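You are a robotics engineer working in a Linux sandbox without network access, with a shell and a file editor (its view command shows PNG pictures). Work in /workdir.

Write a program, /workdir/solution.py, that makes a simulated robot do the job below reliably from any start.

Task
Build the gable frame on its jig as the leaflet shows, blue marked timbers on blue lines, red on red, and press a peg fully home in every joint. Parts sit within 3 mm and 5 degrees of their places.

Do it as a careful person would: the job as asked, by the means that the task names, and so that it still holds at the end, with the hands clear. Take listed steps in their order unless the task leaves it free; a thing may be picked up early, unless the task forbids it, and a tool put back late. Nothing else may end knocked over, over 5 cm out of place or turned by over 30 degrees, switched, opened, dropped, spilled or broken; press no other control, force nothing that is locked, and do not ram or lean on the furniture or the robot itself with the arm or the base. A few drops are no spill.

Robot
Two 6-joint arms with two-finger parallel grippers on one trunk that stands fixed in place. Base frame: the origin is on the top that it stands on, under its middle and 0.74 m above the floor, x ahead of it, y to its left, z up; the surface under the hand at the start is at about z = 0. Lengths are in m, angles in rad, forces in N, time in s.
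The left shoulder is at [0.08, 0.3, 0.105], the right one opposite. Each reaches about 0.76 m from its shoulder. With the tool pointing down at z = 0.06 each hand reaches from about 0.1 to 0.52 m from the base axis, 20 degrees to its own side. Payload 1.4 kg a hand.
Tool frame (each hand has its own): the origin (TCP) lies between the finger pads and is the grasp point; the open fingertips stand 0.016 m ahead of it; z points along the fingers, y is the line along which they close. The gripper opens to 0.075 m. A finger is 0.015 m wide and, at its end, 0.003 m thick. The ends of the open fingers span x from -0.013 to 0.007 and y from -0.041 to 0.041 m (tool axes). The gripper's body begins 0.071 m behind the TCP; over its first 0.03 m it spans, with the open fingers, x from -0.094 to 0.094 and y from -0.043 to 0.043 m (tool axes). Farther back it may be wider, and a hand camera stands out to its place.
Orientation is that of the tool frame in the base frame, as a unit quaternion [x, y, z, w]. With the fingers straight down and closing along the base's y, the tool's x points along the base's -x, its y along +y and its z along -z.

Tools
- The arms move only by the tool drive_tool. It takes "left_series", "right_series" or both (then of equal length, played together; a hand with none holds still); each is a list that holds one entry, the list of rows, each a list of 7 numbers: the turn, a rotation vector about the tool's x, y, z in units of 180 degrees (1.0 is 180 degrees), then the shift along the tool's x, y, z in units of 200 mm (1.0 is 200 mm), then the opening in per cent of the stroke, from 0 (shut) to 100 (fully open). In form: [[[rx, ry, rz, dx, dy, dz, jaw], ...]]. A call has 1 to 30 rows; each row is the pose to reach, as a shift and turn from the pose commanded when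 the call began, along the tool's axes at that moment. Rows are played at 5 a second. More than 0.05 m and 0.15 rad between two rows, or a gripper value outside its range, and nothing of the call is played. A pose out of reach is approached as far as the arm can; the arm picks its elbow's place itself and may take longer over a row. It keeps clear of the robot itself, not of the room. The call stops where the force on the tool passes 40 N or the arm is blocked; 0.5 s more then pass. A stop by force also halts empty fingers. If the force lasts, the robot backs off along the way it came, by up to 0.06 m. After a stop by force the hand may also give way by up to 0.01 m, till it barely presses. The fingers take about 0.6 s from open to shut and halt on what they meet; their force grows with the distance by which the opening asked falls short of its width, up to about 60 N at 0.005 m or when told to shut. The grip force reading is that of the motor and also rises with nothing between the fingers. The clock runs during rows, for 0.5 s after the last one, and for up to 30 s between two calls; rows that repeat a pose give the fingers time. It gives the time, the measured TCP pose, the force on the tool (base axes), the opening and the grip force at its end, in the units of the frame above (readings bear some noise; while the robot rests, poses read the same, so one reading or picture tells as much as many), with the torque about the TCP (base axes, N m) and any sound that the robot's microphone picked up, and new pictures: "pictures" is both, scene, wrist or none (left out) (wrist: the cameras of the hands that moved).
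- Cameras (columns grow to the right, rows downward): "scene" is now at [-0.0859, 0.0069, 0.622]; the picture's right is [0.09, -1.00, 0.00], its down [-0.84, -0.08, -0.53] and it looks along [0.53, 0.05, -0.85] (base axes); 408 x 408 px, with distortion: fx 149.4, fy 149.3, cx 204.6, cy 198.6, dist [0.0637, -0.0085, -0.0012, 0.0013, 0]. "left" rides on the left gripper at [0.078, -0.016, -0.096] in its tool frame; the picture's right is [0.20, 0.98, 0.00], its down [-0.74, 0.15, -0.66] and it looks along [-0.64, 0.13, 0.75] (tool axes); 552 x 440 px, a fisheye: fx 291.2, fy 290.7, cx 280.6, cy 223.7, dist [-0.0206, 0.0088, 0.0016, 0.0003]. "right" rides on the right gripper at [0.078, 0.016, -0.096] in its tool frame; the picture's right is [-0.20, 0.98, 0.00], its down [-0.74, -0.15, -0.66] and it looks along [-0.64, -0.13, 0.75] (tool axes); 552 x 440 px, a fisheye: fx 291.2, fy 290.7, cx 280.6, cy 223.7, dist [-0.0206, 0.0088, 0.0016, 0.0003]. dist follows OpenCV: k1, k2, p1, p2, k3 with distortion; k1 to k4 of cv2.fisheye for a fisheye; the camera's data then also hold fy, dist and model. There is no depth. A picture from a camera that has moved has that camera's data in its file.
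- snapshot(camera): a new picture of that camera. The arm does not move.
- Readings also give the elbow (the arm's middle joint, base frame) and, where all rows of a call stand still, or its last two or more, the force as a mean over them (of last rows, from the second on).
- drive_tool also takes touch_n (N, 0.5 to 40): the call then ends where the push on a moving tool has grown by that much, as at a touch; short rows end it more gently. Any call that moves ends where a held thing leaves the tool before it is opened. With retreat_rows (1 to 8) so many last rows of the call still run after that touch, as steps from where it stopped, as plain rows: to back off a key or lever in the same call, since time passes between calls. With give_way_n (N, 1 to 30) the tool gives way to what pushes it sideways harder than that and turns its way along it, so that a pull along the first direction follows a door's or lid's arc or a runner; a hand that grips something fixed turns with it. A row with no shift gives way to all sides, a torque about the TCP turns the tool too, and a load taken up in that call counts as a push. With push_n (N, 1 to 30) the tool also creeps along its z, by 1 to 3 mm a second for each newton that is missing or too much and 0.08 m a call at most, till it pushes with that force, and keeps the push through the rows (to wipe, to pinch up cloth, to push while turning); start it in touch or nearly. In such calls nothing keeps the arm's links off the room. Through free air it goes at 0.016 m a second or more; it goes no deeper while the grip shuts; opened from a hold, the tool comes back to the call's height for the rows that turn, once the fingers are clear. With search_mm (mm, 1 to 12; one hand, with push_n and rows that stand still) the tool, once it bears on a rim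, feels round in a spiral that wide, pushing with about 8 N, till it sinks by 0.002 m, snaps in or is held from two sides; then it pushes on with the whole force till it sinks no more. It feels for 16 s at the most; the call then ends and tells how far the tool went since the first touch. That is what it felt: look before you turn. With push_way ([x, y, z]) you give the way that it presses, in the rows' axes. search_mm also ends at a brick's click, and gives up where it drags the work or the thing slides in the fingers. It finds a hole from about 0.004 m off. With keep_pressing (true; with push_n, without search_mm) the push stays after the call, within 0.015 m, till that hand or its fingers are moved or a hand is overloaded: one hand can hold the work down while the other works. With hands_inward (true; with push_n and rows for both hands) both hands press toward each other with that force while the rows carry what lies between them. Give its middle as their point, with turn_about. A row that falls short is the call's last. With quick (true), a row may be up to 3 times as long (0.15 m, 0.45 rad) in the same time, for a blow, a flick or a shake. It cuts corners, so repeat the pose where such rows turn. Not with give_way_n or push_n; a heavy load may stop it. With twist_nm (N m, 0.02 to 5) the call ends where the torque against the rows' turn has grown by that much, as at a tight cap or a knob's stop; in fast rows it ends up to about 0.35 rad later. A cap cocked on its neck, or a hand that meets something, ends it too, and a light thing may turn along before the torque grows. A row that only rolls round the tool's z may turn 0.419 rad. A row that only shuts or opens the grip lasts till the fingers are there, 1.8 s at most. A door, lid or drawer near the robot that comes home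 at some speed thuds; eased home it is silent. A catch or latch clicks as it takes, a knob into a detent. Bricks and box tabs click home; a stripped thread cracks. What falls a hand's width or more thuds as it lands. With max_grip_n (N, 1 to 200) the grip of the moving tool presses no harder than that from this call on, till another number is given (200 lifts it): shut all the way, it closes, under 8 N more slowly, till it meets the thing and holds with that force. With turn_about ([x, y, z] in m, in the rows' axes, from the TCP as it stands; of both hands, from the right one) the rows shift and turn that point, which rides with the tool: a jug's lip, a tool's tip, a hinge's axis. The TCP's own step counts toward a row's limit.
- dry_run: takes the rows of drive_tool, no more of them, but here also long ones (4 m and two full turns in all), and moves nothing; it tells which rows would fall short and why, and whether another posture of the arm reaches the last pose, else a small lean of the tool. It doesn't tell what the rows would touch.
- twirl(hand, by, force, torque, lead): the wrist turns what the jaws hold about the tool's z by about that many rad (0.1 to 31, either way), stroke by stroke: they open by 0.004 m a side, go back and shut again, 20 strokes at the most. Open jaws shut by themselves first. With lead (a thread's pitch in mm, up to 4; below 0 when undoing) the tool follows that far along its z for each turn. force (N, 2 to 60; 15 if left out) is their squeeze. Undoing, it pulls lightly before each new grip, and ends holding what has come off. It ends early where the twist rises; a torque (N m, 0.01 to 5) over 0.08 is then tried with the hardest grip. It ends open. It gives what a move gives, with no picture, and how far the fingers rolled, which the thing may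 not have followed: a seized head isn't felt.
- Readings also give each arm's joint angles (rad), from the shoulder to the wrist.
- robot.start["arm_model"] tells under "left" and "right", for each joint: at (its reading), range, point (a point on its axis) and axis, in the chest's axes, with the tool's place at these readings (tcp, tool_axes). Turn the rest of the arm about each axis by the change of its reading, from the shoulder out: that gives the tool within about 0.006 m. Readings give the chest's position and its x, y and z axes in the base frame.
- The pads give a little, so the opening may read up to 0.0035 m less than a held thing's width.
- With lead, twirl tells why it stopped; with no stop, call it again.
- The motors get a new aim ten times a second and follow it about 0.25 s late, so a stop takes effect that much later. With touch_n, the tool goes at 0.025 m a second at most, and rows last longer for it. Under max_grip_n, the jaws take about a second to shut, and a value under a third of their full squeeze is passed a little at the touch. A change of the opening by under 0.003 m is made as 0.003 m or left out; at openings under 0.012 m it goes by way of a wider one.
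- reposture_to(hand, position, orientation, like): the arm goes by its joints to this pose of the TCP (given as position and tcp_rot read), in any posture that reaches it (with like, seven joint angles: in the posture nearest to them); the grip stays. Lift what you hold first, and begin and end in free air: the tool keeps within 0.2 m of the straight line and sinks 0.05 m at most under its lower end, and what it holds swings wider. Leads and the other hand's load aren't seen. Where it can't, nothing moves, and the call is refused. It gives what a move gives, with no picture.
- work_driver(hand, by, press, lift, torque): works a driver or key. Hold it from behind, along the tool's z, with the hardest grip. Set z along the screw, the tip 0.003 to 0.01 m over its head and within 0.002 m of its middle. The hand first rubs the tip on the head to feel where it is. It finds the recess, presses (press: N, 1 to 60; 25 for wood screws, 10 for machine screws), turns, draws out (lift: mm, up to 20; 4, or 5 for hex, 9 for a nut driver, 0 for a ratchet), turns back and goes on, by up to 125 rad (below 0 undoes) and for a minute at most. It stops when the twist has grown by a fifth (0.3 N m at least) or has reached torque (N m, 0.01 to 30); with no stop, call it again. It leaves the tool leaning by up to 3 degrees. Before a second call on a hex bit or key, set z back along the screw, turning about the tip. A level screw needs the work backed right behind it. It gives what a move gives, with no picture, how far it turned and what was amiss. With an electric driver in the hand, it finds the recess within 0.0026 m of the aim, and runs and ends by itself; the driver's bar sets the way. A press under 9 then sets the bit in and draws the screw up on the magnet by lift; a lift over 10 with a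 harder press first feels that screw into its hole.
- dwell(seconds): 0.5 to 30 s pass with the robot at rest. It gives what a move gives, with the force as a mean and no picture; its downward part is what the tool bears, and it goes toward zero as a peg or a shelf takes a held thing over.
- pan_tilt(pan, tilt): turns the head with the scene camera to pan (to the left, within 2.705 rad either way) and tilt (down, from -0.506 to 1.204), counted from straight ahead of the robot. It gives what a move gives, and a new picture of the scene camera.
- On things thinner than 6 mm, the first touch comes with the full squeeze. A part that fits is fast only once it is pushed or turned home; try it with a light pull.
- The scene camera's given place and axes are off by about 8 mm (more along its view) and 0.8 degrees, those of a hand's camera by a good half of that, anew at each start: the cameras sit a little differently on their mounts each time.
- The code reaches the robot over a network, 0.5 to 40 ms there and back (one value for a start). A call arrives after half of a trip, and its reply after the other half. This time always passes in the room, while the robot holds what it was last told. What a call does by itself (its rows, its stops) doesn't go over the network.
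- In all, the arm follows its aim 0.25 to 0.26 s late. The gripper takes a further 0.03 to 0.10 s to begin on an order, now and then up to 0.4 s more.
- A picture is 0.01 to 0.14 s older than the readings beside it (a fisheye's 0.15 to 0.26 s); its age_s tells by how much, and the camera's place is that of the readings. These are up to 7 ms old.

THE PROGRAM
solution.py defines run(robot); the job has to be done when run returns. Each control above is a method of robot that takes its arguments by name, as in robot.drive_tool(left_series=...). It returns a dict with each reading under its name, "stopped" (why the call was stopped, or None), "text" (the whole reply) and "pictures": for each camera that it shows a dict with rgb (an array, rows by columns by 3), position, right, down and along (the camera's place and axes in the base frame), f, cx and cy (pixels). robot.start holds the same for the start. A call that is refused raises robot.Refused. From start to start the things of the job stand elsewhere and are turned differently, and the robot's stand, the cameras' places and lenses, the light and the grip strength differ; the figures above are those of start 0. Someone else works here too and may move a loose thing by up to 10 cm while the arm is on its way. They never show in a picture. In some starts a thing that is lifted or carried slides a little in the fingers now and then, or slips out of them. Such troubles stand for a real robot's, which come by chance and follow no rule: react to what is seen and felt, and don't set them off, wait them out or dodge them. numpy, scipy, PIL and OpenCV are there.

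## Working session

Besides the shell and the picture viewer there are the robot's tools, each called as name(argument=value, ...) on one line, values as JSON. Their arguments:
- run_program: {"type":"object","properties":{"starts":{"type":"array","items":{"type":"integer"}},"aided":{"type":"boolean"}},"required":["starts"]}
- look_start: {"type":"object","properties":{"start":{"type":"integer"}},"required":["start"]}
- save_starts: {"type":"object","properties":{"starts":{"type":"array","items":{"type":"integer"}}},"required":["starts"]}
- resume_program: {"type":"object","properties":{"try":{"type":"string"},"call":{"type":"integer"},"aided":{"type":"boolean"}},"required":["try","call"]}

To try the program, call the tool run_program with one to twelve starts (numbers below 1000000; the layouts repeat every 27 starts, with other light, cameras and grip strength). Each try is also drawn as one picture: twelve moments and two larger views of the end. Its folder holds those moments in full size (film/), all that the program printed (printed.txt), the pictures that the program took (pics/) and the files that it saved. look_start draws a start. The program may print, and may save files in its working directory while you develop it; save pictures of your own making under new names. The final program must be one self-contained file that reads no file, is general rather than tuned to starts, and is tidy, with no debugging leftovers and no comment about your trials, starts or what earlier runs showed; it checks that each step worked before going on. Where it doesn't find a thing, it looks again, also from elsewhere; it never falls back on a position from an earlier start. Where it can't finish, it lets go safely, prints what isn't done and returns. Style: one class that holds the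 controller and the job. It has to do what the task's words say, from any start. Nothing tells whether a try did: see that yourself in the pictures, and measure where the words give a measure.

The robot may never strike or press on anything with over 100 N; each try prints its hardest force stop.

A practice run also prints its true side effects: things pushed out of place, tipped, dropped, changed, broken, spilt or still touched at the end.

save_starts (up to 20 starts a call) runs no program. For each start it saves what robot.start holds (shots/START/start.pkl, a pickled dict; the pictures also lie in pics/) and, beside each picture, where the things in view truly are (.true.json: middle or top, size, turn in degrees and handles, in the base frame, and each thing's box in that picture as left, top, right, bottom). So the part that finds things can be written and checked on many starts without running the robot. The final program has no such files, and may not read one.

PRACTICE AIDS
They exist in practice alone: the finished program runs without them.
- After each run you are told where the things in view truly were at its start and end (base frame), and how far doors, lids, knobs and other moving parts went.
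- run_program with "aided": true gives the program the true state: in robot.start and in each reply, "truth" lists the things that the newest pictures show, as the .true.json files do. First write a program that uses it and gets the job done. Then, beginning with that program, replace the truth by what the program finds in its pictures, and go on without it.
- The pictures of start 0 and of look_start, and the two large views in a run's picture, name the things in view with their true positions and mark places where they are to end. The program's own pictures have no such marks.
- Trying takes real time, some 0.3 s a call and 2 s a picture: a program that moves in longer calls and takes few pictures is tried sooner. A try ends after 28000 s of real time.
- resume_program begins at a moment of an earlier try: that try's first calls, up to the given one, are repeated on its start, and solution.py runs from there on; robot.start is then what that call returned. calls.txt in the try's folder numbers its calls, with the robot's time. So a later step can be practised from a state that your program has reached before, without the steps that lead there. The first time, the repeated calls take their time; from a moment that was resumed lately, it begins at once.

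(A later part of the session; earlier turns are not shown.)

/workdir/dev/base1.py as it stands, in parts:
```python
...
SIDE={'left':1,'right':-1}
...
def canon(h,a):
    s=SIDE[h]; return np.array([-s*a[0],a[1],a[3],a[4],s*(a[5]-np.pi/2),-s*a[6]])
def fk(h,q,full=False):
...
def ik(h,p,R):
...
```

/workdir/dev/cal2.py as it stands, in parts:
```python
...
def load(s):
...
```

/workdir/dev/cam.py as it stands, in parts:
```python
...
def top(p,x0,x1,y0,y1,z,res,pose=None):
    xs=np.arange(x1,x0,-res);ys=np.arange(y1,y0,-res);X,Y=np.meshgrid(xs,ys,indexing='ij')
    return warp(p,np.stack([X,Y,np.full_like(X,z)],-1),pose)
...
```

```bash
cd /workdir
python3 - <<'EOF'
exec(open('dev/base1.py').read())
np.set_printoptions(precision=2,suppress=True,linewidth=170)
for s in range(3):
  L=pickle.load(open(f'runs/005_start{s}/log.pkl','rb'))
  for h in SIDE:
    T=[];E=[];E2=[];dd=[]
    for tag,res,c in L:
        if 'clock' not in res or tag!='small': continue
        q=ik(h,np.array(res[h+'_position']),Rot.from_quat(res[h+'_tcp_rot']).as_matrix());qc=ik(h,*c[h]);qj=canon(h,res[h+'_joint angles'])
        if np.abs(q-qc).max()<1e-9 or (dd and np.abs(qc-dd[-1]).max()<1e-9): continue
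        dd.append(qc)
        p,R,A,P=fk(h,q,True);J=np.vstack([np.cross(A,p-P).T,A.T]);T.append(J.T@np.r_[res[h+'_contact_force'],res[h+'_moment']]);E.append(q-qc);E2.append(qj-qc)
    T=np.array(T);E=np.array(E);E2=np.array(E2)
    for X in (E,E2):
        k=np.array([np.polyfit(T[:,j],X[:,j],1) for j in range(6)])
        print(s,h,'kp',1/k[:,0],'res mrad',np.array([np.std(X[:,j]-np.polyval(k[j],T[:,j])) for j in range(6)])*1e3)
EOF
python3 - <<'EOF'
import sys; sys.path.insert(0,'dev')
from cam import *
ims=[]
for s in range(20):
    st=pickle.load(open(f'shots/{s}/start.pkl','rb'));p=st['pictures']['scene']
    m=top(p,0.05,0.7,-0.3,0.45,0.006,0.003);g=np.log(m[...,1].astype(np.float32)+5);g=np.clip(g,None,np.percentile(g,70))
    best=(-9,)
    for a in np.radians(np.arange(-20,20.1,1)):
        u=np.arange(-95,96)*.003;X,Y=np.meshgrid(-u,-u,indexing='ij');x=X*np.cos(a)+Y*np.sin(a);y=-X*np.sin(a)+Y*np.cos(a)
        d=np.maximum(np.abs(x-.016)-.169,np.abs(y)-.204);k=np.where(np.abs(d)<.02,np.clip(d/.003,-1,1),0).astype(np.float32);k[k>0]/=k[k>0].sum();k[k<0]/=-k[k<0].sum()
        r=cv2.filter2D(g,-1,k);i=np.unravel_index(r.argmax(),r.shape)
        if r[i]>best[0]:best=(r[i],0.7-i[0]*.003,0.45-i[1]*.003,np.degrees(a))
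    print(s,np.round(best,3),st['left_position'],st['right_position'],st['right_tcp_rot'],st['head pan, tilt'])
EOF
```

```text
0 left kp [ 108.07  593.85  185.79 2994.5    47.72   14.78] res mrad [3.08 9.31 7.14 6.48 4.53 4.19]
0 left kp [ 115.74  657.92  185.49 2936.45   47.61   14.3 ] res mrad [3.   9.17 6.87 6.49 4.6  4.17]
0 right kp [ 166.69 -356.86  252.66  748.79   80.91   24.03] res mrad [ 2.38 11.54  6.42  6.19  4.99  4.46]
0 right kp [ 163.6  -404.13  259.81  667.1    72.16   23.75] res mrad [ 2.44 11.74  6.31  6.34  4.97  4.7 ]
1 left kp [133.54 179.65 166.49 942.15  28.85  14.72] res mrad [ 3.43 10.51  5.23  6.31  3.86  4.61]
1 left kp [126.61 182.64 169.17 823.14  28.82  14.11] res mrad [ 3.59 10.55  5.4   6.22  3.77  4.58]
1 right kp [  377.33 15409.49   316.69  1217.1    840.33    38.42] res mrad [ 2.71 11.29  6.75  5.71  4.66  4.15]
1 right kp [ 367.72 2879.21  305.78 1749.9   627.17   34.45] res mrad [ 2.74 11.69  6.74  5.51  4.57  4.12]
2 left kp [ 108.05 1794.52  186.55  570.46  150.52   20.58] res mrad [2.52 9.68 4.25 5.44 5.43 5.02]
2 left kp [ 108.98 4838.94  181.3   536.86  147.97   21.64] res mrad [2.66 9.78 4.2  5.64 5.33 4.61]
2 right kp [  155.62  -470.32   255.43 15709.42    36.23    25.42] res mrad [ 2.68 11.37  4.75  5.73  5.26  4.4 ]
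2 right kp [ 154.59 -676.06  272.4  2345.8    35.03   24.33] res mrad [ 2.67 11.35  5.06  5.27  5.36  4.75]
0 [0.28  0.415 0.102 1.   ] [0.3971, 0.2955, 0.1086] [0.397, -0.2954, 0.1247] [0.002, 1.0, 0.004, -0.009] [0.093, 1.014]
1 [0.338 0.379 0.087 0.   ] [0.3977, 0.2953, 0.112] [0.398, -0.296, 0.1274] [0.001, 1.0, 0.004, -0.002] [0.115, 0.997]
2 [0.259 0.277 0.072 0.   ] [0.3981, 0.2957, 0.1206] [0.3963, -0.2955, 0.1244] [0.002, 1.0, 0.004, -0.009] [0.157, 1.114]
3 [0.37  0.313 0.063 0.   ] [0.3974, 0.295, 0.1272] [0.3979, -0.2959, 0.1247] [0.002, 1.0, 0.004, -0.007] [0.147, 1.023]
4 [0.305 0.373 0.081 1.   ] [0.3981, 0.2957, 0.1209] [0.3975, -0.2957, 0.1241] [0.002, 1.0, 0.003, -0.007] [-0.007, 1.0]
5 [0.27  0.361 0.069 0.   ] [0.393, 0.2955, 0.1202] [0.3976, -0.2956, 0.1238] [-0.002, 1.0, 0.004, -0.008] [0.019, 1.03]
6 [ 0.368  0.379  0.087 -1.   ] [0.3981, 0.2954, 0.1213] [0.3967, -0.2956, 0.1242] [0.0, 1.0, 0.004, -0.009] [0.094, 0.948]
7 [0.393 0.367 0.087 0.   ] [0.3964, 0.2951, 0.1255] [0.3951, -0.2956, 0.1284] [0.002, 1.0, 0.004, -0.01] [0.084, 1.058]
8 [0.322 0.367 0.081 0.   ] [0.398, 0.2951, 0.1201] [0.396, -0.2955, 0.1241] [0.001, 1.0, 0.003, -0.011] [0.049, 0.929]
9 [0.335 0.367 0.069 0.   ] [0.3985, 0.2973, 0.1286] [0.3974, -0.2958, 0.1244] [0.0, 1.0, 0.003, -0.008] [0.058, 0.995]
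10 [0.293 0.37  0.096 0.   ] [0.3962, 0.2958, 0.121] [0.3967, -0.2955, 0.1244] [0.001, 1.0, 0.004, -0.009] [0.148, 0.92]
11 [0.309 0.376 0.066 0.   ] [0.3949, 0.2958, 0.1218] [0.1809, -0.5331, 0.1244] [0.001, 1.0, -0.004, -0.003] [0.084, 1.056]
12 [0.307 0.364 0.087 0.   ] [0.3984, 0.2957, 0.1209] [0.3969, -0.2955, 0.1246] [0.0, 1.0, 0.003, -0.009] [0.138, 1.016]
13 [0.283 0.373 0.096 1.   ] [0.3968, 0.2955, 0.1248] [0.3962, -0.2951, 0.1241] [0.0, 1.0, 0.005, -0.01] [0.14, 1.007]
14 [ 0.277  0.403  0.093 -1.   ] [0.397, 0.2951, 0.1206] [0.3967, -0.2955, 0.1241] [0.001, 1.0, 0.003, -0.009] [0.127, 0.836]
15 [0.36  0.373 0.078 0.   ] [0.3961, 0.2953, 0.121] [0.3965, -0.2956, 0.1245] [0.001, 1.0, 0.003, -0.009] [0.152, 0.946]
16 [0.318 0.385 0.072 0.   ] [0.3961, 0.2955, 0.1213] [0.3972, -0.2952, 0.1243] [0.0, 1.0, 0.004, -0.008] [0.072, 0.995]
17 [0.43  0.379 0.099 0.   ] [0.3972, 0.2957, 0.1276] [0.3966, -0.2954, 0.1242] [0.002, 1.0, 0.004, -0.01] [0.206, 0.883]
18 [ 0.376  0.367  0.081 -1.   ] [0.397, 0.2957, 0.1271] [0.397, -0.2956, 0.1241] [0.001, 1.0, 0.004, -0.009] [0.108, 1.011]
19 [0.332 0.361 0.078 1.   ] [0.3968, 0.2959, 0.1212] [0.3972, -0.2955, 0.1244] [0.001, 1.0, 0.003, -0.007] [0.021, 1.103]
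```

```bash
cd /workdir && ls -la . dev tmp runs | head -120
```

```text
.:
total 44
drwxr-xr-x  8 agent agent 4096 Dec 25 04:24 .
drwxr-xr-x 22 root  root  4096 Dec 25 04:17 ..
drwxr-xr-x  2 agent agent 4096 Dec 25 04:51 dev
drwxr-xr-x  2 agent agent 4096 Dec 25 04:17 pics
drwxr-xr-x 12 agent agent 4096 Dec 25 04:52 runs
drwxr-xr-x 22 agent agent 4096 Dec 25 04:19 shots
-rw-r--r--  1 agent agent 5923 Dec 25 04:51 solution.py
drwxr-xr-x  3 agent agent 4096 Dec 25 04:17 start0
drwxr-xr-x  2 agent agent 4096 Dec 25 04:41 tmp

dev:
total 72
drwxr-xr-x 2 agent agent 4096 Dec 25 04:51 .
drwxr-xr-x 8 agent agent 4096 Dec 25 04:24 ..
-rw-r--r-- 1 agent agent 1979 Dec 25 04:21 base0.py
-rw-r--r-- 1 agent agent 4602 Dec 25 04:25 base1.py
-rw-r--r-- 1 agent agent 2030 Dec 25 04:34 cal1.py
-rw-r--r-- 1 agent agent 2484 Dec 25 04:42 cal2.py
-rw-r--r-- 1 agent agent 2166 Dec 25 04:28 cam.py
-rw-r--r-- 1 agent agent  877 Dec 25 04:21 e1.py
-rw-r--r-- 1 agent agent 2531 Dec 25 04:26 e2.py
-rw-r--r-- 1 agent agent 1389 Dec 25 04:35 e3.py
-rw-r--r-- 1 agent agent 1321 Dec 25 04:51 e4.py
-rw-r--r-- 1 agent agent  622 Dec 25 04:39 fit5.py
-rw-r--r-- 1 agent agent 5245 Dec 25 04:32 jigfit.py
-rw-r--r-- 1 agent agent  977 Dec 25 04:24 kin.py
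-rw-r--r-- 1 agent agent  494 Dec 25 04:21 mont.py
-rw-r--r-- 1 agent agent  249 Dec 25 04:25 truth.py

runs:
total 48
drwxr-xr-x 12 agent agent 4096 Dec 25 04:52 .
drwxr-xr-x  8 agent agent 4096 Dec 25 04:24 ..
drwxr-xr-x  3 agent agent 4096 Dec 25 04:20 002_start1
drwxr-xr-x  4 agent agent 4096 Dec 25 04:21 003_start0
drwxr-xr-x  4 agent agent 4096 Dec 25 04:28 004_start0
drwxr-xr-x  4 agent agent 4096 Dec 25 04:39 005_start0
drwxr-xr-x  4 agent agent 4096 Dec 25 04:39 005_start1
drwxr-xr-x  4 agent agent 4096 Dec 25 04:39 005_start2
drwxr-xr-x  4 agent agent 4096 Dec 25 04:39 005_start3
drwxr-xr-x  4 agent agent 4096 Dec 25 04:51 006_start0
drwxr-xr-x  4 agent agent 4096 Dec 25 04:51 006_start2
drwxr-xr-x  4 agent agent 4096 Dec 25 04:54 007_start0

tmp:
total 3160
drwxr-xr-x 2 agent agent    4096 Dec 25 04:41 .
drwxr-xr-x 8 agent agent    4096 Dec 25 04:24 ..
-rw-r--r-- 1 agent agent 2736655 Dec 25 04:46 a.png
-rw-r--r-- 1 agent agent   10782 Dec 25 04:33 jig004.pkl
-rw-r--r-- 1 agent agent  115311 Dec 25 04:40 jig005_0.pkl
-rw-r--r-- 1 agent agent  115311 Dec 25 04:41 jig005_1.pkl
-rw-r--r-- 1 agent agent  115311 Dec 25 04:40 jig005_2.pkl
-rw-r--r-- 1 agent agent  115311 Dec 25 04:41 jig005_3.pkl
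```

```bash
cd /workdir && cat dev/base1.py dev/cam.py dev/jigfit.py
```

```text
import numpy as np, pickle, os, json, time
from scipy.spatial.transform import Rotation as Rot
np.set_printoptions(precision=4,suppress=True,linewidth=170)
DOWN = np.diag([-1., 1., -1.])
def rz(a): c,s=np.cos(a),np.sin(a); return np.array([[c,-s,0],[s,c,0],[0,0,1]])
def ry(a): c,s=np.cos(a),np.sin(a); return np.array([[c,0,s],[0,1,0],[-s,0,c]])
def rx(a): c,s=np.cos(a),np.sin(a); return np.array([[1,0,0],[0,c,-s],[0,s,c]])
SIDE={'left':1,'right':-1}
TOOL0=np.array([[0,0,1.],[0,1,0],[-1,0,0]])
TCP=np.array([0.044,0,0.1663])
LO=np.array([-2.5,-1.53,0.035,-1.5359,-1.5359,-2.059]);HI=np.array([2.5,2.05,3.05,1.5359,1.5359,2.059])
def canon(h,a):
    s=SIDE[h]; return np.array([-s*a[0],a[1],a[3],a[4],s*(a[5]-np.pi/2),-s*a[6]])
def fk(h,q,full=False):
    R=rz(q[0]); p0=np.array([0.06,0.3*SIDE[h],0.105]); p1=p0+R@[0.02,0,0]; ay=R[:,1]
    R=R@ry(q[1]); p2=p1+R@[0,0,0.264]
    R=R@ry(q[2]-np.pi/2); p3=p2+R@[0.245,0,0.06]
    R=R@ry(q[3]); p4=p3+R@[0.074,0,0]; a4=R[:,2]
    R=R@rz(q[4])@TOOL0@rz(q[5]); p=p4+R@TCP
    if full:
        A=np.array([[0,0,1],ay,ay,ay,a4,R[:,2]]);P=np.array([p0,p1,p2,p3,p4,p4]); return p,R,A,P
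    return p,R
def ik(h,p,R):
    W=p-R@TCP-[0.06,0.3*SIDE[h],0.105]
    yaw=np.arctan2(W[1],W[0]); z=rz(-yaw)@R[:,2]
    b=np.arcsin(np.clip(z[1],-1,1)); ph=np.arctan2(-z[2],z[0])
    r=np.hypot(W[0],W[1])-0.02-0.074*np.cos(ph); u=W[2]+0.074*np.sin(ph)
    l1,l2=0.264,np.hypot(.245,.06); d=np.hypot(r,u)
    if d>l1+l2 or d<0.05: return None
    q2=np.arctan2(r,u)-np.arccos((l1*l1+d*d-l2*l2)/(2*l1*d))
    q3=np.arccos((d*d-l1*l1-l2*l2)/(2*l1*l2))+np.arctan2(.06,.245)
    q4=ph-(q2+q3-np.pi/2)
    M=(rz(yaw)@ry(ph)@rz(b)@TOOL0).T@R
    return np.array([yaw,q2,q3,q4,b,np.arctan2(M[1,0],M[0,0])])
def margin(q): return -9 if q is None else min((q-LO).min(),(HI-q).min())
class B:
    def __init__(s, robot):
        s.r=robot; s.last=robot.start; s.cmd={}; s.jaw={'left':100,'right':100}; s.log=[]
        for h in ('left','right'): s.cmd[h]=s.meas(h)
    def meas(s,h):
        return np.array(s.last[h+'_position']), Rot.from_quat(s.last[h+'_tcp_rot']).as_matrix()
    def q(s,h): return canon(h,s.last[h+'_joint angles'])
    def note(s,res,tag=''):
        if 'clock' in res: s.last=res
        s.log.append((tag,res,{h:(v[0].copy(),v[1].copy()) for h,v in s.cmd.items()})); return res
    def repo(s,h,p,R,**k):
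        res=s.r.reposture_to(hand=h,position=list(map(float,p)),orientation=list(map(float,Rot.from_matrix(R).as_quat())),**k)
        s.cmd[h]=(np.array(p,float),R); return s.note(res,'repo')
    def play(s,h,poses,hold=0,tag='go',**k):
        while poses:
            part,poses=poses[:30-hold],poses[30-hold:]
            p0,R0=s.cmd[h]
            rows=[list(map(float,np.r_[Rot.from_matrix(R0.T@R).as_rotvec()/np.pi,R0.T@(p-p0)/0.2,s.jaw[h]])) for p,R in part]
            if not poses: rows+=[rows[-1]]*hold
            res=s.r.drive_tool(**{h+'_series':[rows]},**k)
            s.cmd[h]=part[-1]; s.note(res,tag)
            if 'out of reach' in res['text']: print('REACH',[l for l in res['text'].split('\n') if 'out of reach' in l])
            if res['stopped']: print('STOP',res['stopped']); s.cmd[h]=s.meas(h); break
        return res
    def go(s,h,p=None,R=None,jaw=None,step=0.04,joint=False,**k):
        p0,R0=s.cmd[h]
        p=p0 if p is None else np.array(p,float); R=R0 if R is None else R
        q1=ik(h,p,R)
        if margin(q1)<0: print('UNREACH',h,p,q1); return None
        if jaw is not None: s.jaw[h]=jaw
        w=Rot.from_matrix(R0.T@R).as_rotvec()
        n=int(max(1,np.ceil(np.linalg.norm(p-p0)/step),np.ceil(np.linalg.norm(w)/0.14)))
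        poses=[(p0+(p-p0)*i/n,R0@Rot.from_rotvec(w*i/n).as_matrix()) for i in range(1,n+1)]
        if joint or min(margin(ik(h,*x)) for x in poses)<0:
            q0=ik(h,p0,R0)
            while True:
                poses=[fk(h,q0+(q1-q0)*i/n) for i in range(0,n+1)]
                if all(np.linalg.norm(a[0]-b[0])<0.048 and Rot.from_matrix(a[1].T@b[1]).magnitude()<0.145 for a,b in zip(poses,poses[1:])): break
                n+=1
            poses=poses[1:]
        return s.play(h,poses,**k)
    def snap(s,c,tag='snap'):
        return s.note(s.r.snapshot(camera=c),tag)
    def show(s,h,tag=''):
        p,R=s.meas(h); pc,Rc=s.cmd[h]
        print(tag,h[0],'t',s.last['clock'],'p',p.round(4),'e',((p-pc)*1000).round(1),'dq',((s.q(h)-ik(h,pc,Rc))*1000).round(0),'F',s.last[h+'_contact_force'],'w',s.last[h+'_grip_width'],s.last['stopped'] or '')
    def save(s): pickle.dump(s.log,open('log.pkl','wb'))
def tool(yaw=0,pit=0,roll=0): return rz(yaw)@ry(-pit)@DOWN@rz(roll)
import numpy as np, cv2, pickle
def campose(p): 
    R=np.array([p['right'],p['down'],p['along']]).T; u,_,vt=np.linalg.svd(R); return np.array(p['position'],float),u@vt
def proj(p,Xc):
    x,y,z=Xc[...,0],Xc[...,1],Xc[...,2]; d=p['dist']
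    if p['model']=='fisheye':
        r=np.hypot(x,y)+1e-12; t=np.arctan2(r,z); t2=t*t; s=t*(1+t2*(d[0]+t2*(d[1]+t2*(d[2]+t2*d[3]))))/r
        return np.stack([p['cx']+p['f']*x*s,p['cy']+p['fy']*y*s],-1)
    z=np.maximum(z,1e-3); x=x/z;y=y/z;r2=x*x+y*y;k=1+r2*(d[0]+r2*(d[1]+r2*d[4]))
    return np.stack([p['cx']+p['f']*(x*k+2*d[2]*x*y+d[3]*(r2+2*x*x)),p['cy']+p['fy']*(y*k+d[2]*(r2+2*y*y)+2*d[3]*x*y)],-1)
def rays(p,uv):
    uv=np.asarray(uv,float); x=(uv[...,0]-p['cx'])/p['f'];y=(uv[...,1]-p['cy'])/p['fy'];d=p['dist']
    td=np.hypot(x,y)+1e-12;t=td.copy()
    for _ in range(8): t2=t*t;t=td/(1+t2*(d[0]+t2*(d[1]+t2*(d[2]+t2*d[3]))))
    return np.stack([np.sin(t)*x/td,np.sin(t)*y/td,np.cos(t)],-1)
def warp(p,X,pose=None,interp=cv2.INTER_CUBIC):
    c,R=pose or campose(p); uv=proj(p,(X-c)@R).astype(np.float32)
    return cv2.remap(p['rgb'],uv[...,0],uv[...,1],interp)
def top(p,x0,x1,y0,y1,z,res,pose=None):
    xs=np.arange(x1,x0,-res);ys=np.arange(y1,y0,-res);X,Y=np.meshgrid(xs,ys,indexing='ij')
    return warp(p,np.stack([X,Y,np.full_like(X,z)],-1),pose)
def pics(run,tag=None):
    L=pickle.load(open(f'/workdir/runs/{run}/log.pkl','rb'));out=[];last=None
    for t,res,c in L:
        if 'clock' in res: last=res
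        if res.get('pictures') and (tag is None or t==tag):
            for cam,p in res['pictures'].items(): p['cam']=cam;p['res']=last;p['cmd']=c;p['tag']=t;out.append(p)
    return out
def grid(ims,cols,out,sc=1):
    h=max(m.shape[0] for m in ims);w=max(m.shape[1] for m in ims)
    W=np.zeros((h*((len(ims)+cols-1)//cols),w*cols,3),np.uint8)
    for i,m in enumerate(ims): W[(i//cols)*h:(i//cols)*h+m.shape[0],(i%cols)*w:(i%cols)*w+m.shape[1]]=m if m.ndim==3 else m[...,None]
    if sc!=1: W=cv2.resize(W,None,fx=sc,fy=sc,interpolation=cv2.INTER_CUBIC if sc>1 else cv2.INTER_AREA)
    cv2.imwrite(out,W[...,::-1])
def bright(m,g=1.4): return np.clip(m.astype(float)*g,0,255).astype(np.uint8)
import sys; sys.path.insert(0,'/workdir/dev')
from cam import *
from scipy.spatial.transform import Rotation as Rot
np.set_printoptions(precision=3,suppress=True,linewidth=170)
G0=np.array([185,11,105,135,40,150,46.5,72])
def lines(g):
    T,w,P,PL,B,A,O,C=g; d=w*2**.5; L=[]
    def poly(pts,c,skip=()):
        for i,(a,b) in enumerate(zip(pts,pts[1:]+pts[:1])):
            if i not in skip: L.append((a,b,c))
    poly([(w,T),(w,-T),(-w,-T),(-w,T)],1)
    for s,c in ((1,2),(-1,0)):
        poly([(w,s*(P-w)),(w,s*(P+w)),(-PL,s*(P+w)),(-PL,s*(P-w))],c,(0,))
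        poly([(w,s*(B-w-d)),(w,s*(B-w+d)),(B+d-P-w,s*(P+w)),(B-d-P-w,s*(P+w))],c,(0,2))
        o=O/2**.5;e=w/2**.5
        poly([(A+d,0),(A,-s*d),(-o-e,s*(A+o-e)),(-o+e,s*(A+o+e))],c,(0,))
    poly([(C+w,A+d-C-w),(C+w,-(A+d-C-w)),(C-w,-(A+d-C+w)),(C-w,A+d-C+w)],1,(1,3))
    return L
def samples(g,ref=G0,step=4):
    P=[];D=[];C=[]
    for (a,b,c),(a0,b0,_) in zip(lines(g),lines(ref)):
        a=np.array(a,float);b=np.array(b,float);n=int(np.linalg.norm(np.subtract(b0,a0))/step)
        t=(np.arange(1,n-1)+.5)/n; P.append(a+(b-a)*t[:,None]);D.append(np.tile((b-a)/np.linalg.norm(b-a),(len(t),1)));C+=[c]*len(t)
    z=lambda M:np.c_[np.vstack(M),np.zeros(len(C))]
    return z(P)/1000,z(D),np.array(C)
def clean():
    P,D,C=samples(G0);ok=np.ones(len(P),bool)
    Q,E,_=samples(G0,step=1)
    for i in range(len(P)):
        m=(np.abs(E@D[i])<0.9); ok[i]=np.linalg.norm(Q[m]-P[i],axis=1).min()>0.0045
    return ok
OK=clean()
def ridgemaps(p):
    f=np.log(p['rgb'].astype(np.float32)+8); f=cv2.GaussianBlur(f,(0,0),0.8)
    t=f-cv2.morphologyEx(f,cv2.MORPH_OPEN,np.ones((9,9),np.uint8))
    r,g,b=t[...,0],t[...,1],t[...,2]
    return np.dstack([np.clip(r-0.7*b-0.08,0,1)*2,np.clip(np.minimum(r,g)-0.15,0,1)*(b>0.6*r),np.clip(b-r-0.08,0,1)*1.5]).astype(np.float32)
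def samp(img,uv): uv=uv.astype(np.float32); sh=uv.shape[:-1]; uv=uv.reshape(sh[0],-1,2); o=cv2.remap(img,uv[...,0],uv[...,1],cv2.INTER_LINEAR); return o.reshape(sh+img.shape[2:])
def measure(p,c,R,rad,img):
    P,D,C=samples(G0); uv=proj(p,(P-c)@R); t=proj(p,(P+D*1e-3-c)@R)-uv; t/=np.linalg.norm(t,axis=1)[:,None]; n=np.c_[-t[:,1],t[:,0]]
    s=np.arange(-rad-4,rad+4.01,0.5)
    pr=sum(samp(img,uv[:,None]+n[:,None]*s[None,:,None]+t[:,None]*k) for k in (-2,-1,0,1,2))/5
    pr=pr[np.arange(len(P)),:,C]
    k=np.arange(-8,9)*.5; ker=(1-(k/1.6)**2)*np.exp(-.5*(k/1.6)**2); ker-=ker.mean(); ker/=ker[ker>0].sum()
    r=cv2.filter2D(pr,-1,ker[None].astype(np.float32))[:,8:-8]; s=s[8:-8]
    i=np.clip(r.argmax(1),1,len(s)-2);a=np.arange(len(P));y0,y1,y2=r[a,i-1],r[a,i],r[a,i+1]
    off=s[i]+.25*(y0-y2)/np.minimum(y0-2*y1+y2,-1e-6)
    ok=(y1>=y0)&(y1>=y2)&OK&(uv[:,0]>8)&(uv[:,0]<544)&(uv[:,1]>8)&(uv[:,1]<432)
    return uv+n*off[:,None],n,y1,ok
def fit(p,c,R):
    M=ridgemaps(p);P,D,C=samples(G0)
    Mb=cv2.GaussianBlur(M,(0,0),4);best=(-1,)
    rng=np.random.default_rng(0)
    def score(x,img):
        Rr=Rot.from_rotvec(x[:,:3]).as_matrix()@R; cc=c+x[:,3:]
        uv=proj(p,np.einsum('kni,kij->knj',P[None,::2]-cc[:,None],Rr)); v=samp(img,uv)
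        return np.sqrt(v[:,np.arange(v.shape[1]),C[::2]]).sum(1)
    x=rng.normal(size=(4000,6))*[.05,.05,.05,.008,.008,.005]; sd=np.array([.02,.02,.02,.004,.004,.004])
    for it,sg in enumerate([4,4,4,3,3,2,2,1.5]):
        sc=score(x,cv2.GaussianBlur(M,(0,0),sg)); e=x[np.argsort(-sc)[:40]]
        x=np.vstack([e,e[rng.integers(0,40,1000)]+rng.normal(size=(1000,6))*sd]); sd=sd*.7
    c=c+x[0,3:];R=Rot.from_rotvec(x[0,:3]).as_matrix()@R
    g=p['rgb'].astype(np.float32)
    for rad,img,th in ((6,M,.05),(4,M,.05),(2,g,5),(2,g,5)):
        m,n,y,ok=measure(p,c,R,rad,img);ok&=y>th
        if img is g: ok&=samp(M,m[:,None])[np.arange(len(P)),0,C]>0.08
        for it in range(5):
            f=lambda x:((proj(p,(P-c-x[3:])@(Rot.from_rotvec(x[:3]).as_matrix()@R))-m)*n).sum(1)[ok]
            r=f(np.zeros(6));J=np.array([(f(np.eye(6)[k]*1e-5)-r)/1e-5 for k in range(6)]).T
            w=1/(1+(r/(rad/4))**2); H=J.T@(J*w[:,None]); x=-np.linalg.solve(H+np.eye(6),J.T@(w*r))
            c=c+x[3:];R=Rot.from_rotvec(x[:3]).as_matrix()@R
    return c,R,m,n,ok,r,H
if __name__=='__main__':
    P=pics('004_start0','jig');out=[]
    for p in P:
        c,R=campose(p); c=c-[0.378,0.085,0.01]
        o=fit(p,c,R);out.append(o);print(p['cam'],o[4].sum(),np.median(np.abs(o[5])).round(2),(o[0]-c)*1000,np.degrees(Rot.from_matrix(o[1]@R.T).as_rotvec()))
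    from scipy.optimize import least_squares
    def res(x):
        g=G0.copy();g[1:]+=x[:7];S=samples(g)[0];r=[]
        for i,(p,o) in enumerate(zip(P,out)):
            y=x[7+6*i:13+6*i]; r.append(((proj(p,(S-o[0]-y[3:]/1000)@(Rot.from_rotvec(y[:3]/100).as_matrix()@o[1]))-o[2])*o[3]).sum(1)[o[4]])
        return np.concatenate(r)
    s=least_squares(res,np.zeros(7+6*len(P)),loss='cauchy',f_scale=0.3)
    print(G0[1:]+s.x[:7],np.median(np.abs(s.fun)))
    pickle.dump([(o[0],o[1],o[6]) for o in out],open('/workdir/tmp/jig004.pkl','wb'))
    # mosaic
    acc=[]
    for p,o in zip(P,out):
        acc.append(top(p,-0.17,0.21,-0.23,0.23,0,0.0004,(o[0],o[1])))
    A=np.array(acc).astype(np.float32); A[A.sum(-1)<5]=np.nan
    grid([bright(np.nan_to_num(np.nanmedian(A,0)),1.7)],1,'/workdir/tmp/a.png')
```

View /workdir/start0/pics/000_scene.png

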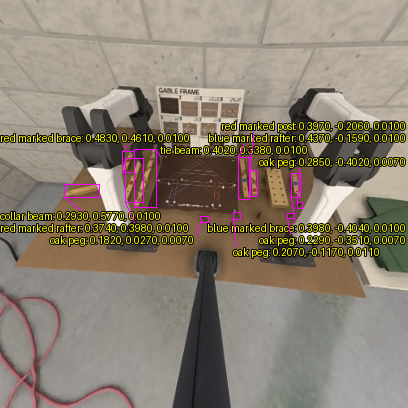

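```bash
cd /workdir && cat dev/cal2.py dev/truth.py dev/mont.py dev/e2.py; ls runs/004_start0 runs/004_start0/pics | head -80; python3 -c "
import json
d=json.load(open('shots/0/pics/000_scene.true.json'));print(json.dumps(d)[:1500])"
```

```text
import sys; sys.path.insert(0,'/workdir/dev')
from cam import *
exec(open('/workdir/dev/base1.py').read())
np.set_printoptions(precision=2,suppress=True,linewidth=170)
from scipy.optimize import least_squares
def torque(h,q):
    p,R,A,Pt=fk(h,q,True)
    ms=[(1,(Pt[1]+Pt[2])/2,1.4),(2,(Pt[2]+Pt[3])/2,1.0),(3,(Pt[3]+Pt[4])/2,.45),(4,Pt[4]+R[:,2]*.02,.4),(5,Pt[4]+R[:,2]*.08,.6)]
    return np.array([sum(A[j]@np.cross(c-Pt[j],[0,0,-9.81*m]) for k,c,m in ms if k>=j) for j in range(6)])
def load(s):
    D=[]
    for d in pickle.load(open(f'/workdir/tmp/jig005_{s}.pkl','rb')):
        h=d['h'];r=d['res'];tp=np.array(r[h+'_position']);tR=Rot.from_quat(r[h+'_tcp_rot']).as_matrix();c,R=d['read']
        d['qj']=canon(h,r[h+'_joint angles']); d['qp']=ik(h,tp,tR); d['m']=(tR.T@(c-tp),tR.T@R); d['qc']=ik(h,*d['cmd']);D.append(d)
    for h in SIDE:
        E=[d for d in D if d['h']==h]
        mc=np.mean([d['m'][0] for d in E],0);mR=Rot.from_matrix([d['m'][1] for d in E]).mean().as_matrix()
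        if __name__=='__main__': print(h,mc*1e3,np.std([d['m'][0] for d in E],0)*1e3,np.std([d['qj']-d['qp'] for d in E],0)*1e3)
        for d in E:
            c,R=d['read'];tR=R@mR.T;d['q']=ik(h,c-tR@mc,tR);d['mc']=mc;d['mR']=mR;d['t']=torque(h,d['q'])
    return D
def model(x,d,mode):
    h=d['h'];y=(x[4:40] if h=='left' else x[40:76]).reshape(6,6);q=d['q'];t=d['t']
    qq=q+y[0]*.01
    if mode>0: qq=qq+y[2]*t*.001
    if mode>1: qq=qq+y[3]*np.clip((q-d['qc'])/[.004,.012,.014,.009,.007,.006],-1,1)*.001
    if mode>2: qq=qq+y[4]*np.tanh(t/.1)*.001
    if mode>3: qq=qq+y[5]*(q-[0,.6,1.3,1,0,0])*.001
    p,Rt=fk(h,qq)
    c=p+Rt@(d['mc']+y[1,:3]*.001);R=Rt@Rot.from_rotvec(y[1,3:]*.01).as_matrix()@d['mR']
    Rj=rz(x[3]*.01); return Rj.T@(c-x[:3]*.001-[.37,.08,.01]),Rj.T@R
if __name__=='__main__':
  for s in (0,1,3):
    D=load(s)
    for mode in (0,1,2,3,4):
        def res(x):
            r=[]
            for d in D:
                c,R=model(x,d,mode);r.append(np.r_[(d['c']-c)*1000,Rot.from_matrix(d['R']@R.T).as_rotvec()*150]/.3)
            pr=np.r_[[30,30,5,10],np.tile(np.r_[[3]*6,[3]*3,[.6]*3,[10]*6,[10]*6,[10]*6,[20]*6],2)]
            return np.r_[np.concatenate(r),x/pr]
        o=least_squares(res,np.zeros(76),loss='soft_l1',max_nfev=15);x=o.x;e=o.fun[:-76].reshape(-1,6)*.3
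        print(s,'mode',mode,'med',np.median(np.abs(e),0)*1.48,'rms',np.sqrt((e**2).mean(0)),'jig',x[:4])
        if mode==4: print(np.hstack([x[4:40].reshape(6,6),x[40:].reshape(6,6)]))
import json
def truth(s):
    seen={}
    for c in ['scene','left','right']:
        for t in json.load(open(f'/workdir/shots/{s}/pics/000_{c}.true.json'))['things']:
            seen[(t['name'],tuple(t['centre']))]=t
    return list(seen.values())
import sys
from PIL import Image
# usage: mont.py out cols scale rot files...
out,cols,sc,rot=sys.argv[1],int(sys.argv[2]),float(sys.argv[3]),int(sys.argv[4])
ims=[Image.open(f).convert('RGB').rotate(rot) for f in sys.argv[5:]]
ims=[m.resize((int(m.width*sc),int(m.height*sc)),Image.LANCZOS) for m in ims]
w=max(m.width for m in ims);h=max(m.height for m in ims)
W=Image.new('RGB',(w*cols,h*((len(ims)+cols-1)//cols)))
for i,m in enumerate(ims): W.paste(m,((i%cols)*w,(i//cols)*h))
W.save(out)
def run(robot):
    b=B(robot); rng=np.random.default_rng(1)
    def view(h,p,pit,roll,side=0,tag='snap'):
        yaw=np.arctan2(p[1]-0.3*SIDE[h],p[0]-0.06)
        if b.go(h,p,rz(yaw)@rx(side)@tool(0,pit,roll),hold=2): b.show(h,tag); b.snap(h,tag)
    try:
        # leaflet
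        b.go('left',[0.4,0.3,0.13])
        for p,yaw,pit in [([0.5,0.17,0.2],-0.15,1.1),([0.53,0.15,0.25],-0.15,1.2),([0.53,0.03,0.25],-0.15,1.2),([0.53,0.03,0.17],-0.15,1.1),([0.53,0.15,0.17],-0.15,1.1),([0.52,0.02,0.10],-0.15,0.6)]:
            if b.go('left',p,tool(yaw,pit),hold=2): b.show('left'); b.snap('left','leaf')
        b.go('left',[0.4,0.15,0.15],tool(-0.4,0.3))
        for p,pit,roll,side in [([.35,.15,.13],0,0,0),([.3,.1,.15],0,0,0),([.42,.12,.14],.2,0,0),([.5,.1,.12],.3,0,0),([.4,0,.14],.3,0,0),([.3,-.02,.12],0.1,0,0),([.35,.1,.12],0,1.2,0),([.35,.1,.12],0,-1.2,0),([.38,.2,.14],0.1,.7,.2),([.38,.2,.14],0.1,-.7,-.2),([.3,.2,.09],0,0,0),([.4,.2,.08],0,0.5,0),([.42,.05,.08],.1,-0.5,0),([.42,.1,.2],.4,0,0),([.35,.1,.2],.3,1.6,0.4),([.35,.1,.2],.3,-1.6,-0.4)]:
            view('left',p,pit,roll,side,'jig')
        for p,pit,roll,side in [([.3,.37,.09],0,0,0),([.4,.37,.09],0,0,0),([.5,.37,.09],0.15,0,0),([.6,.37,.09],0.4,0,0),([.4,.44,.08],0,-1.5,0),([.25,.44,.08],0,-1.5,0),([.3,.33,.08],0,1.5,0),([.45,.33,.08],0,1.5,0),([.35,.55,.08],0,0,0),([.55,.47,.08],0.3,0,0)]:
            view('left',p,pit,roll,side,'timL')
        b.go('left',[0.3,0.35,0.14],tool())
        for p,pit,roll,side in [([.3,-.03,.14],0.1,0,0),([.38,.05,.14],.25,0,0),([.45,0.05,.14],.4,0,0),([.35,.15,.13],.4,0,0),([.35,0,.12],0.1,1.2,0),([.35,0,.12],0.1,-1.2,0),([.3,-.05,.08],0,0,0),([.42,-.05,.08],0.1,0,0),([.4,.05,.2],.5,0,0)]:
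            view('right',p,pit,roll,side,'jig')
        for p,pit,roll,side in [([.4,-.18,.09],0,0,0),([.5,-.18,.09],0.2,0,0),([.6,-.18,.09],0.45,0,0),([.44,-.4,.08],0,0,0),([.4,-.33,.1],0,0,0),([.3,-.4,.04],0,0,0),([.27,-.36,.035],0,0,0),([.21,0.01,.035],0,0,0),([.23,-.1,.04],0,0,0)]:
            view('right',p,pit,roll,side,'timR')
        b.go('right',[0.3,-0.1,0.14],tool(0.5))
        # look at the right gripper from the left camera
        b.go('right',[0.35,-0.03,0.1],tool(0,0,-np.pi/2+0.3),hold=1);b.show('right')
        if b.go('left',[0.33,0.12,0.12],rx(-0.9)@tool(0,0,np.pi/2),hold=2): b.show('left'); b.snap('left','grip')
        b.go('right',[0.35,-0.03,0.1],tool(0,0,0),hold=1);b.snap('left','grip')
        b.go('right',jaw=0,hold=3);b.snap('left','grip');b.snap('right','grip')
    finally: b.save()
runs/004_start0:
calls.txt
film
film.png
log.pkl
pics
printed.txt
solution.py

runs/004_start0/pics:
000_left.json
000_left.png
000_right.json
000_right.png
000_scene.json
000_scene.png
003_left.json
003_left.png
005_left.json
005_left.png
008_left.json
008_left.png
010_left.json
010_left.png
012_left.json
012_left.png
014_left.json
014_left.png
018_left.json
018_left.png
020_left.json
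020_left.png
022_left.json
022_left.png
025_left.json
025_left.png
027_left.json
027_left.png
029_left.json
029_left.png
032_left.json
032_left.png
034_left.json
034_left.png
037_left.json
037_left.png
039_left.json
039_left.png
042_left.json
042_left.png
044_left.json
044_left.png
046_left.json
046_left.png
049_left.json
049_left.png
051_left.json
051_left.png
054_left.json
054_left.png
056_left.json
056_left.png
058_left.json
058_left.png
061_left.json
061_left.png
063_left.json
063_left.png
066_left.json
066_left.png
069_left.json
069_left.png
071_left.json
071_left.png
074_left.json
074_left.png
077_right.json
077_right.png
080_right.json
080_right.png
{"time_s": 0.0, "things": [{"name": "tie beam", "centre": [0.402, 0.338, 0.01], "size": [0.37, 0.022, 0.02], "yaw": 1.0, "tilt": 0, "foot_top_z": [0.0, 0.02], "box": [134, 149, 156, 207]}, {"name": "collar beam", "centre": [0.293, 0.577, 0.01], "size": [0.209, 0.022, 0.02], "yaw": -66.0, "tilt": 0, "foot_top_z": [0.0, 0.02], "box": [64, 184, 99, 197]}, {"name": "blue marked post", "centre": [0.234, 0.447, 0.01], "size": [0.146, 0.022, 0.02], "yaw": 0.0, "tilt": 0, "foot_top_z": [0.0, 0.02]}, {"name": "blue marked brace", "centre": [0.398, -0.404, 0.01], "size": [0.145, 0.022, 0.02], "yaw": -6.0, "tilt": 0, "foot_top_z": [0.0, 0.02], "box": [291, 173, 300, 197]}, {"name": "blue marked rafter", "centre": [0.437, -0.159, 0.01], "size": [0.27, 0.022, 0.02], "yaw": 2.0, "tilt": 0, "foot_top_z": [0.0, 0.02], "box": [238, 157, 249, 199]}, {"name": "red marked post", "centre": [0.397, -0.206, 0.01], "size": [0.146, 0.022, 0.02], "yaw": -1.0, "tilt": 0, "foot_top_z": [0.0, 0.02], "box": [250, 170, 257, 196]}, {"name": "red marked brace", "centre": [0.483, 0.461, 0.01], "size": [0.145, 0.022, 0.02], "yaw": 1.0, "tilt": 0, "foot_top_z":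 [0.0, 0.02], "box": [122, 151, 134, 172]}, {"name": "red marked rafter", "centre": [0.374, 0.398, 0.01], "size": [0.27, 0.022, 0.02], "yaw": 1.0, "tilt": 0, "foot_top_z": [0.0, 0.02], "box": [125, 158, 143, 202]}, {"name": "oak peg", "centre": [0.229, -0.351, 0.007], "size": [0.013, 0.013, 0.035], "yaw": 133.0, "tilt": 90, "foot_top_z": [0.0, 0.013], "bo
```

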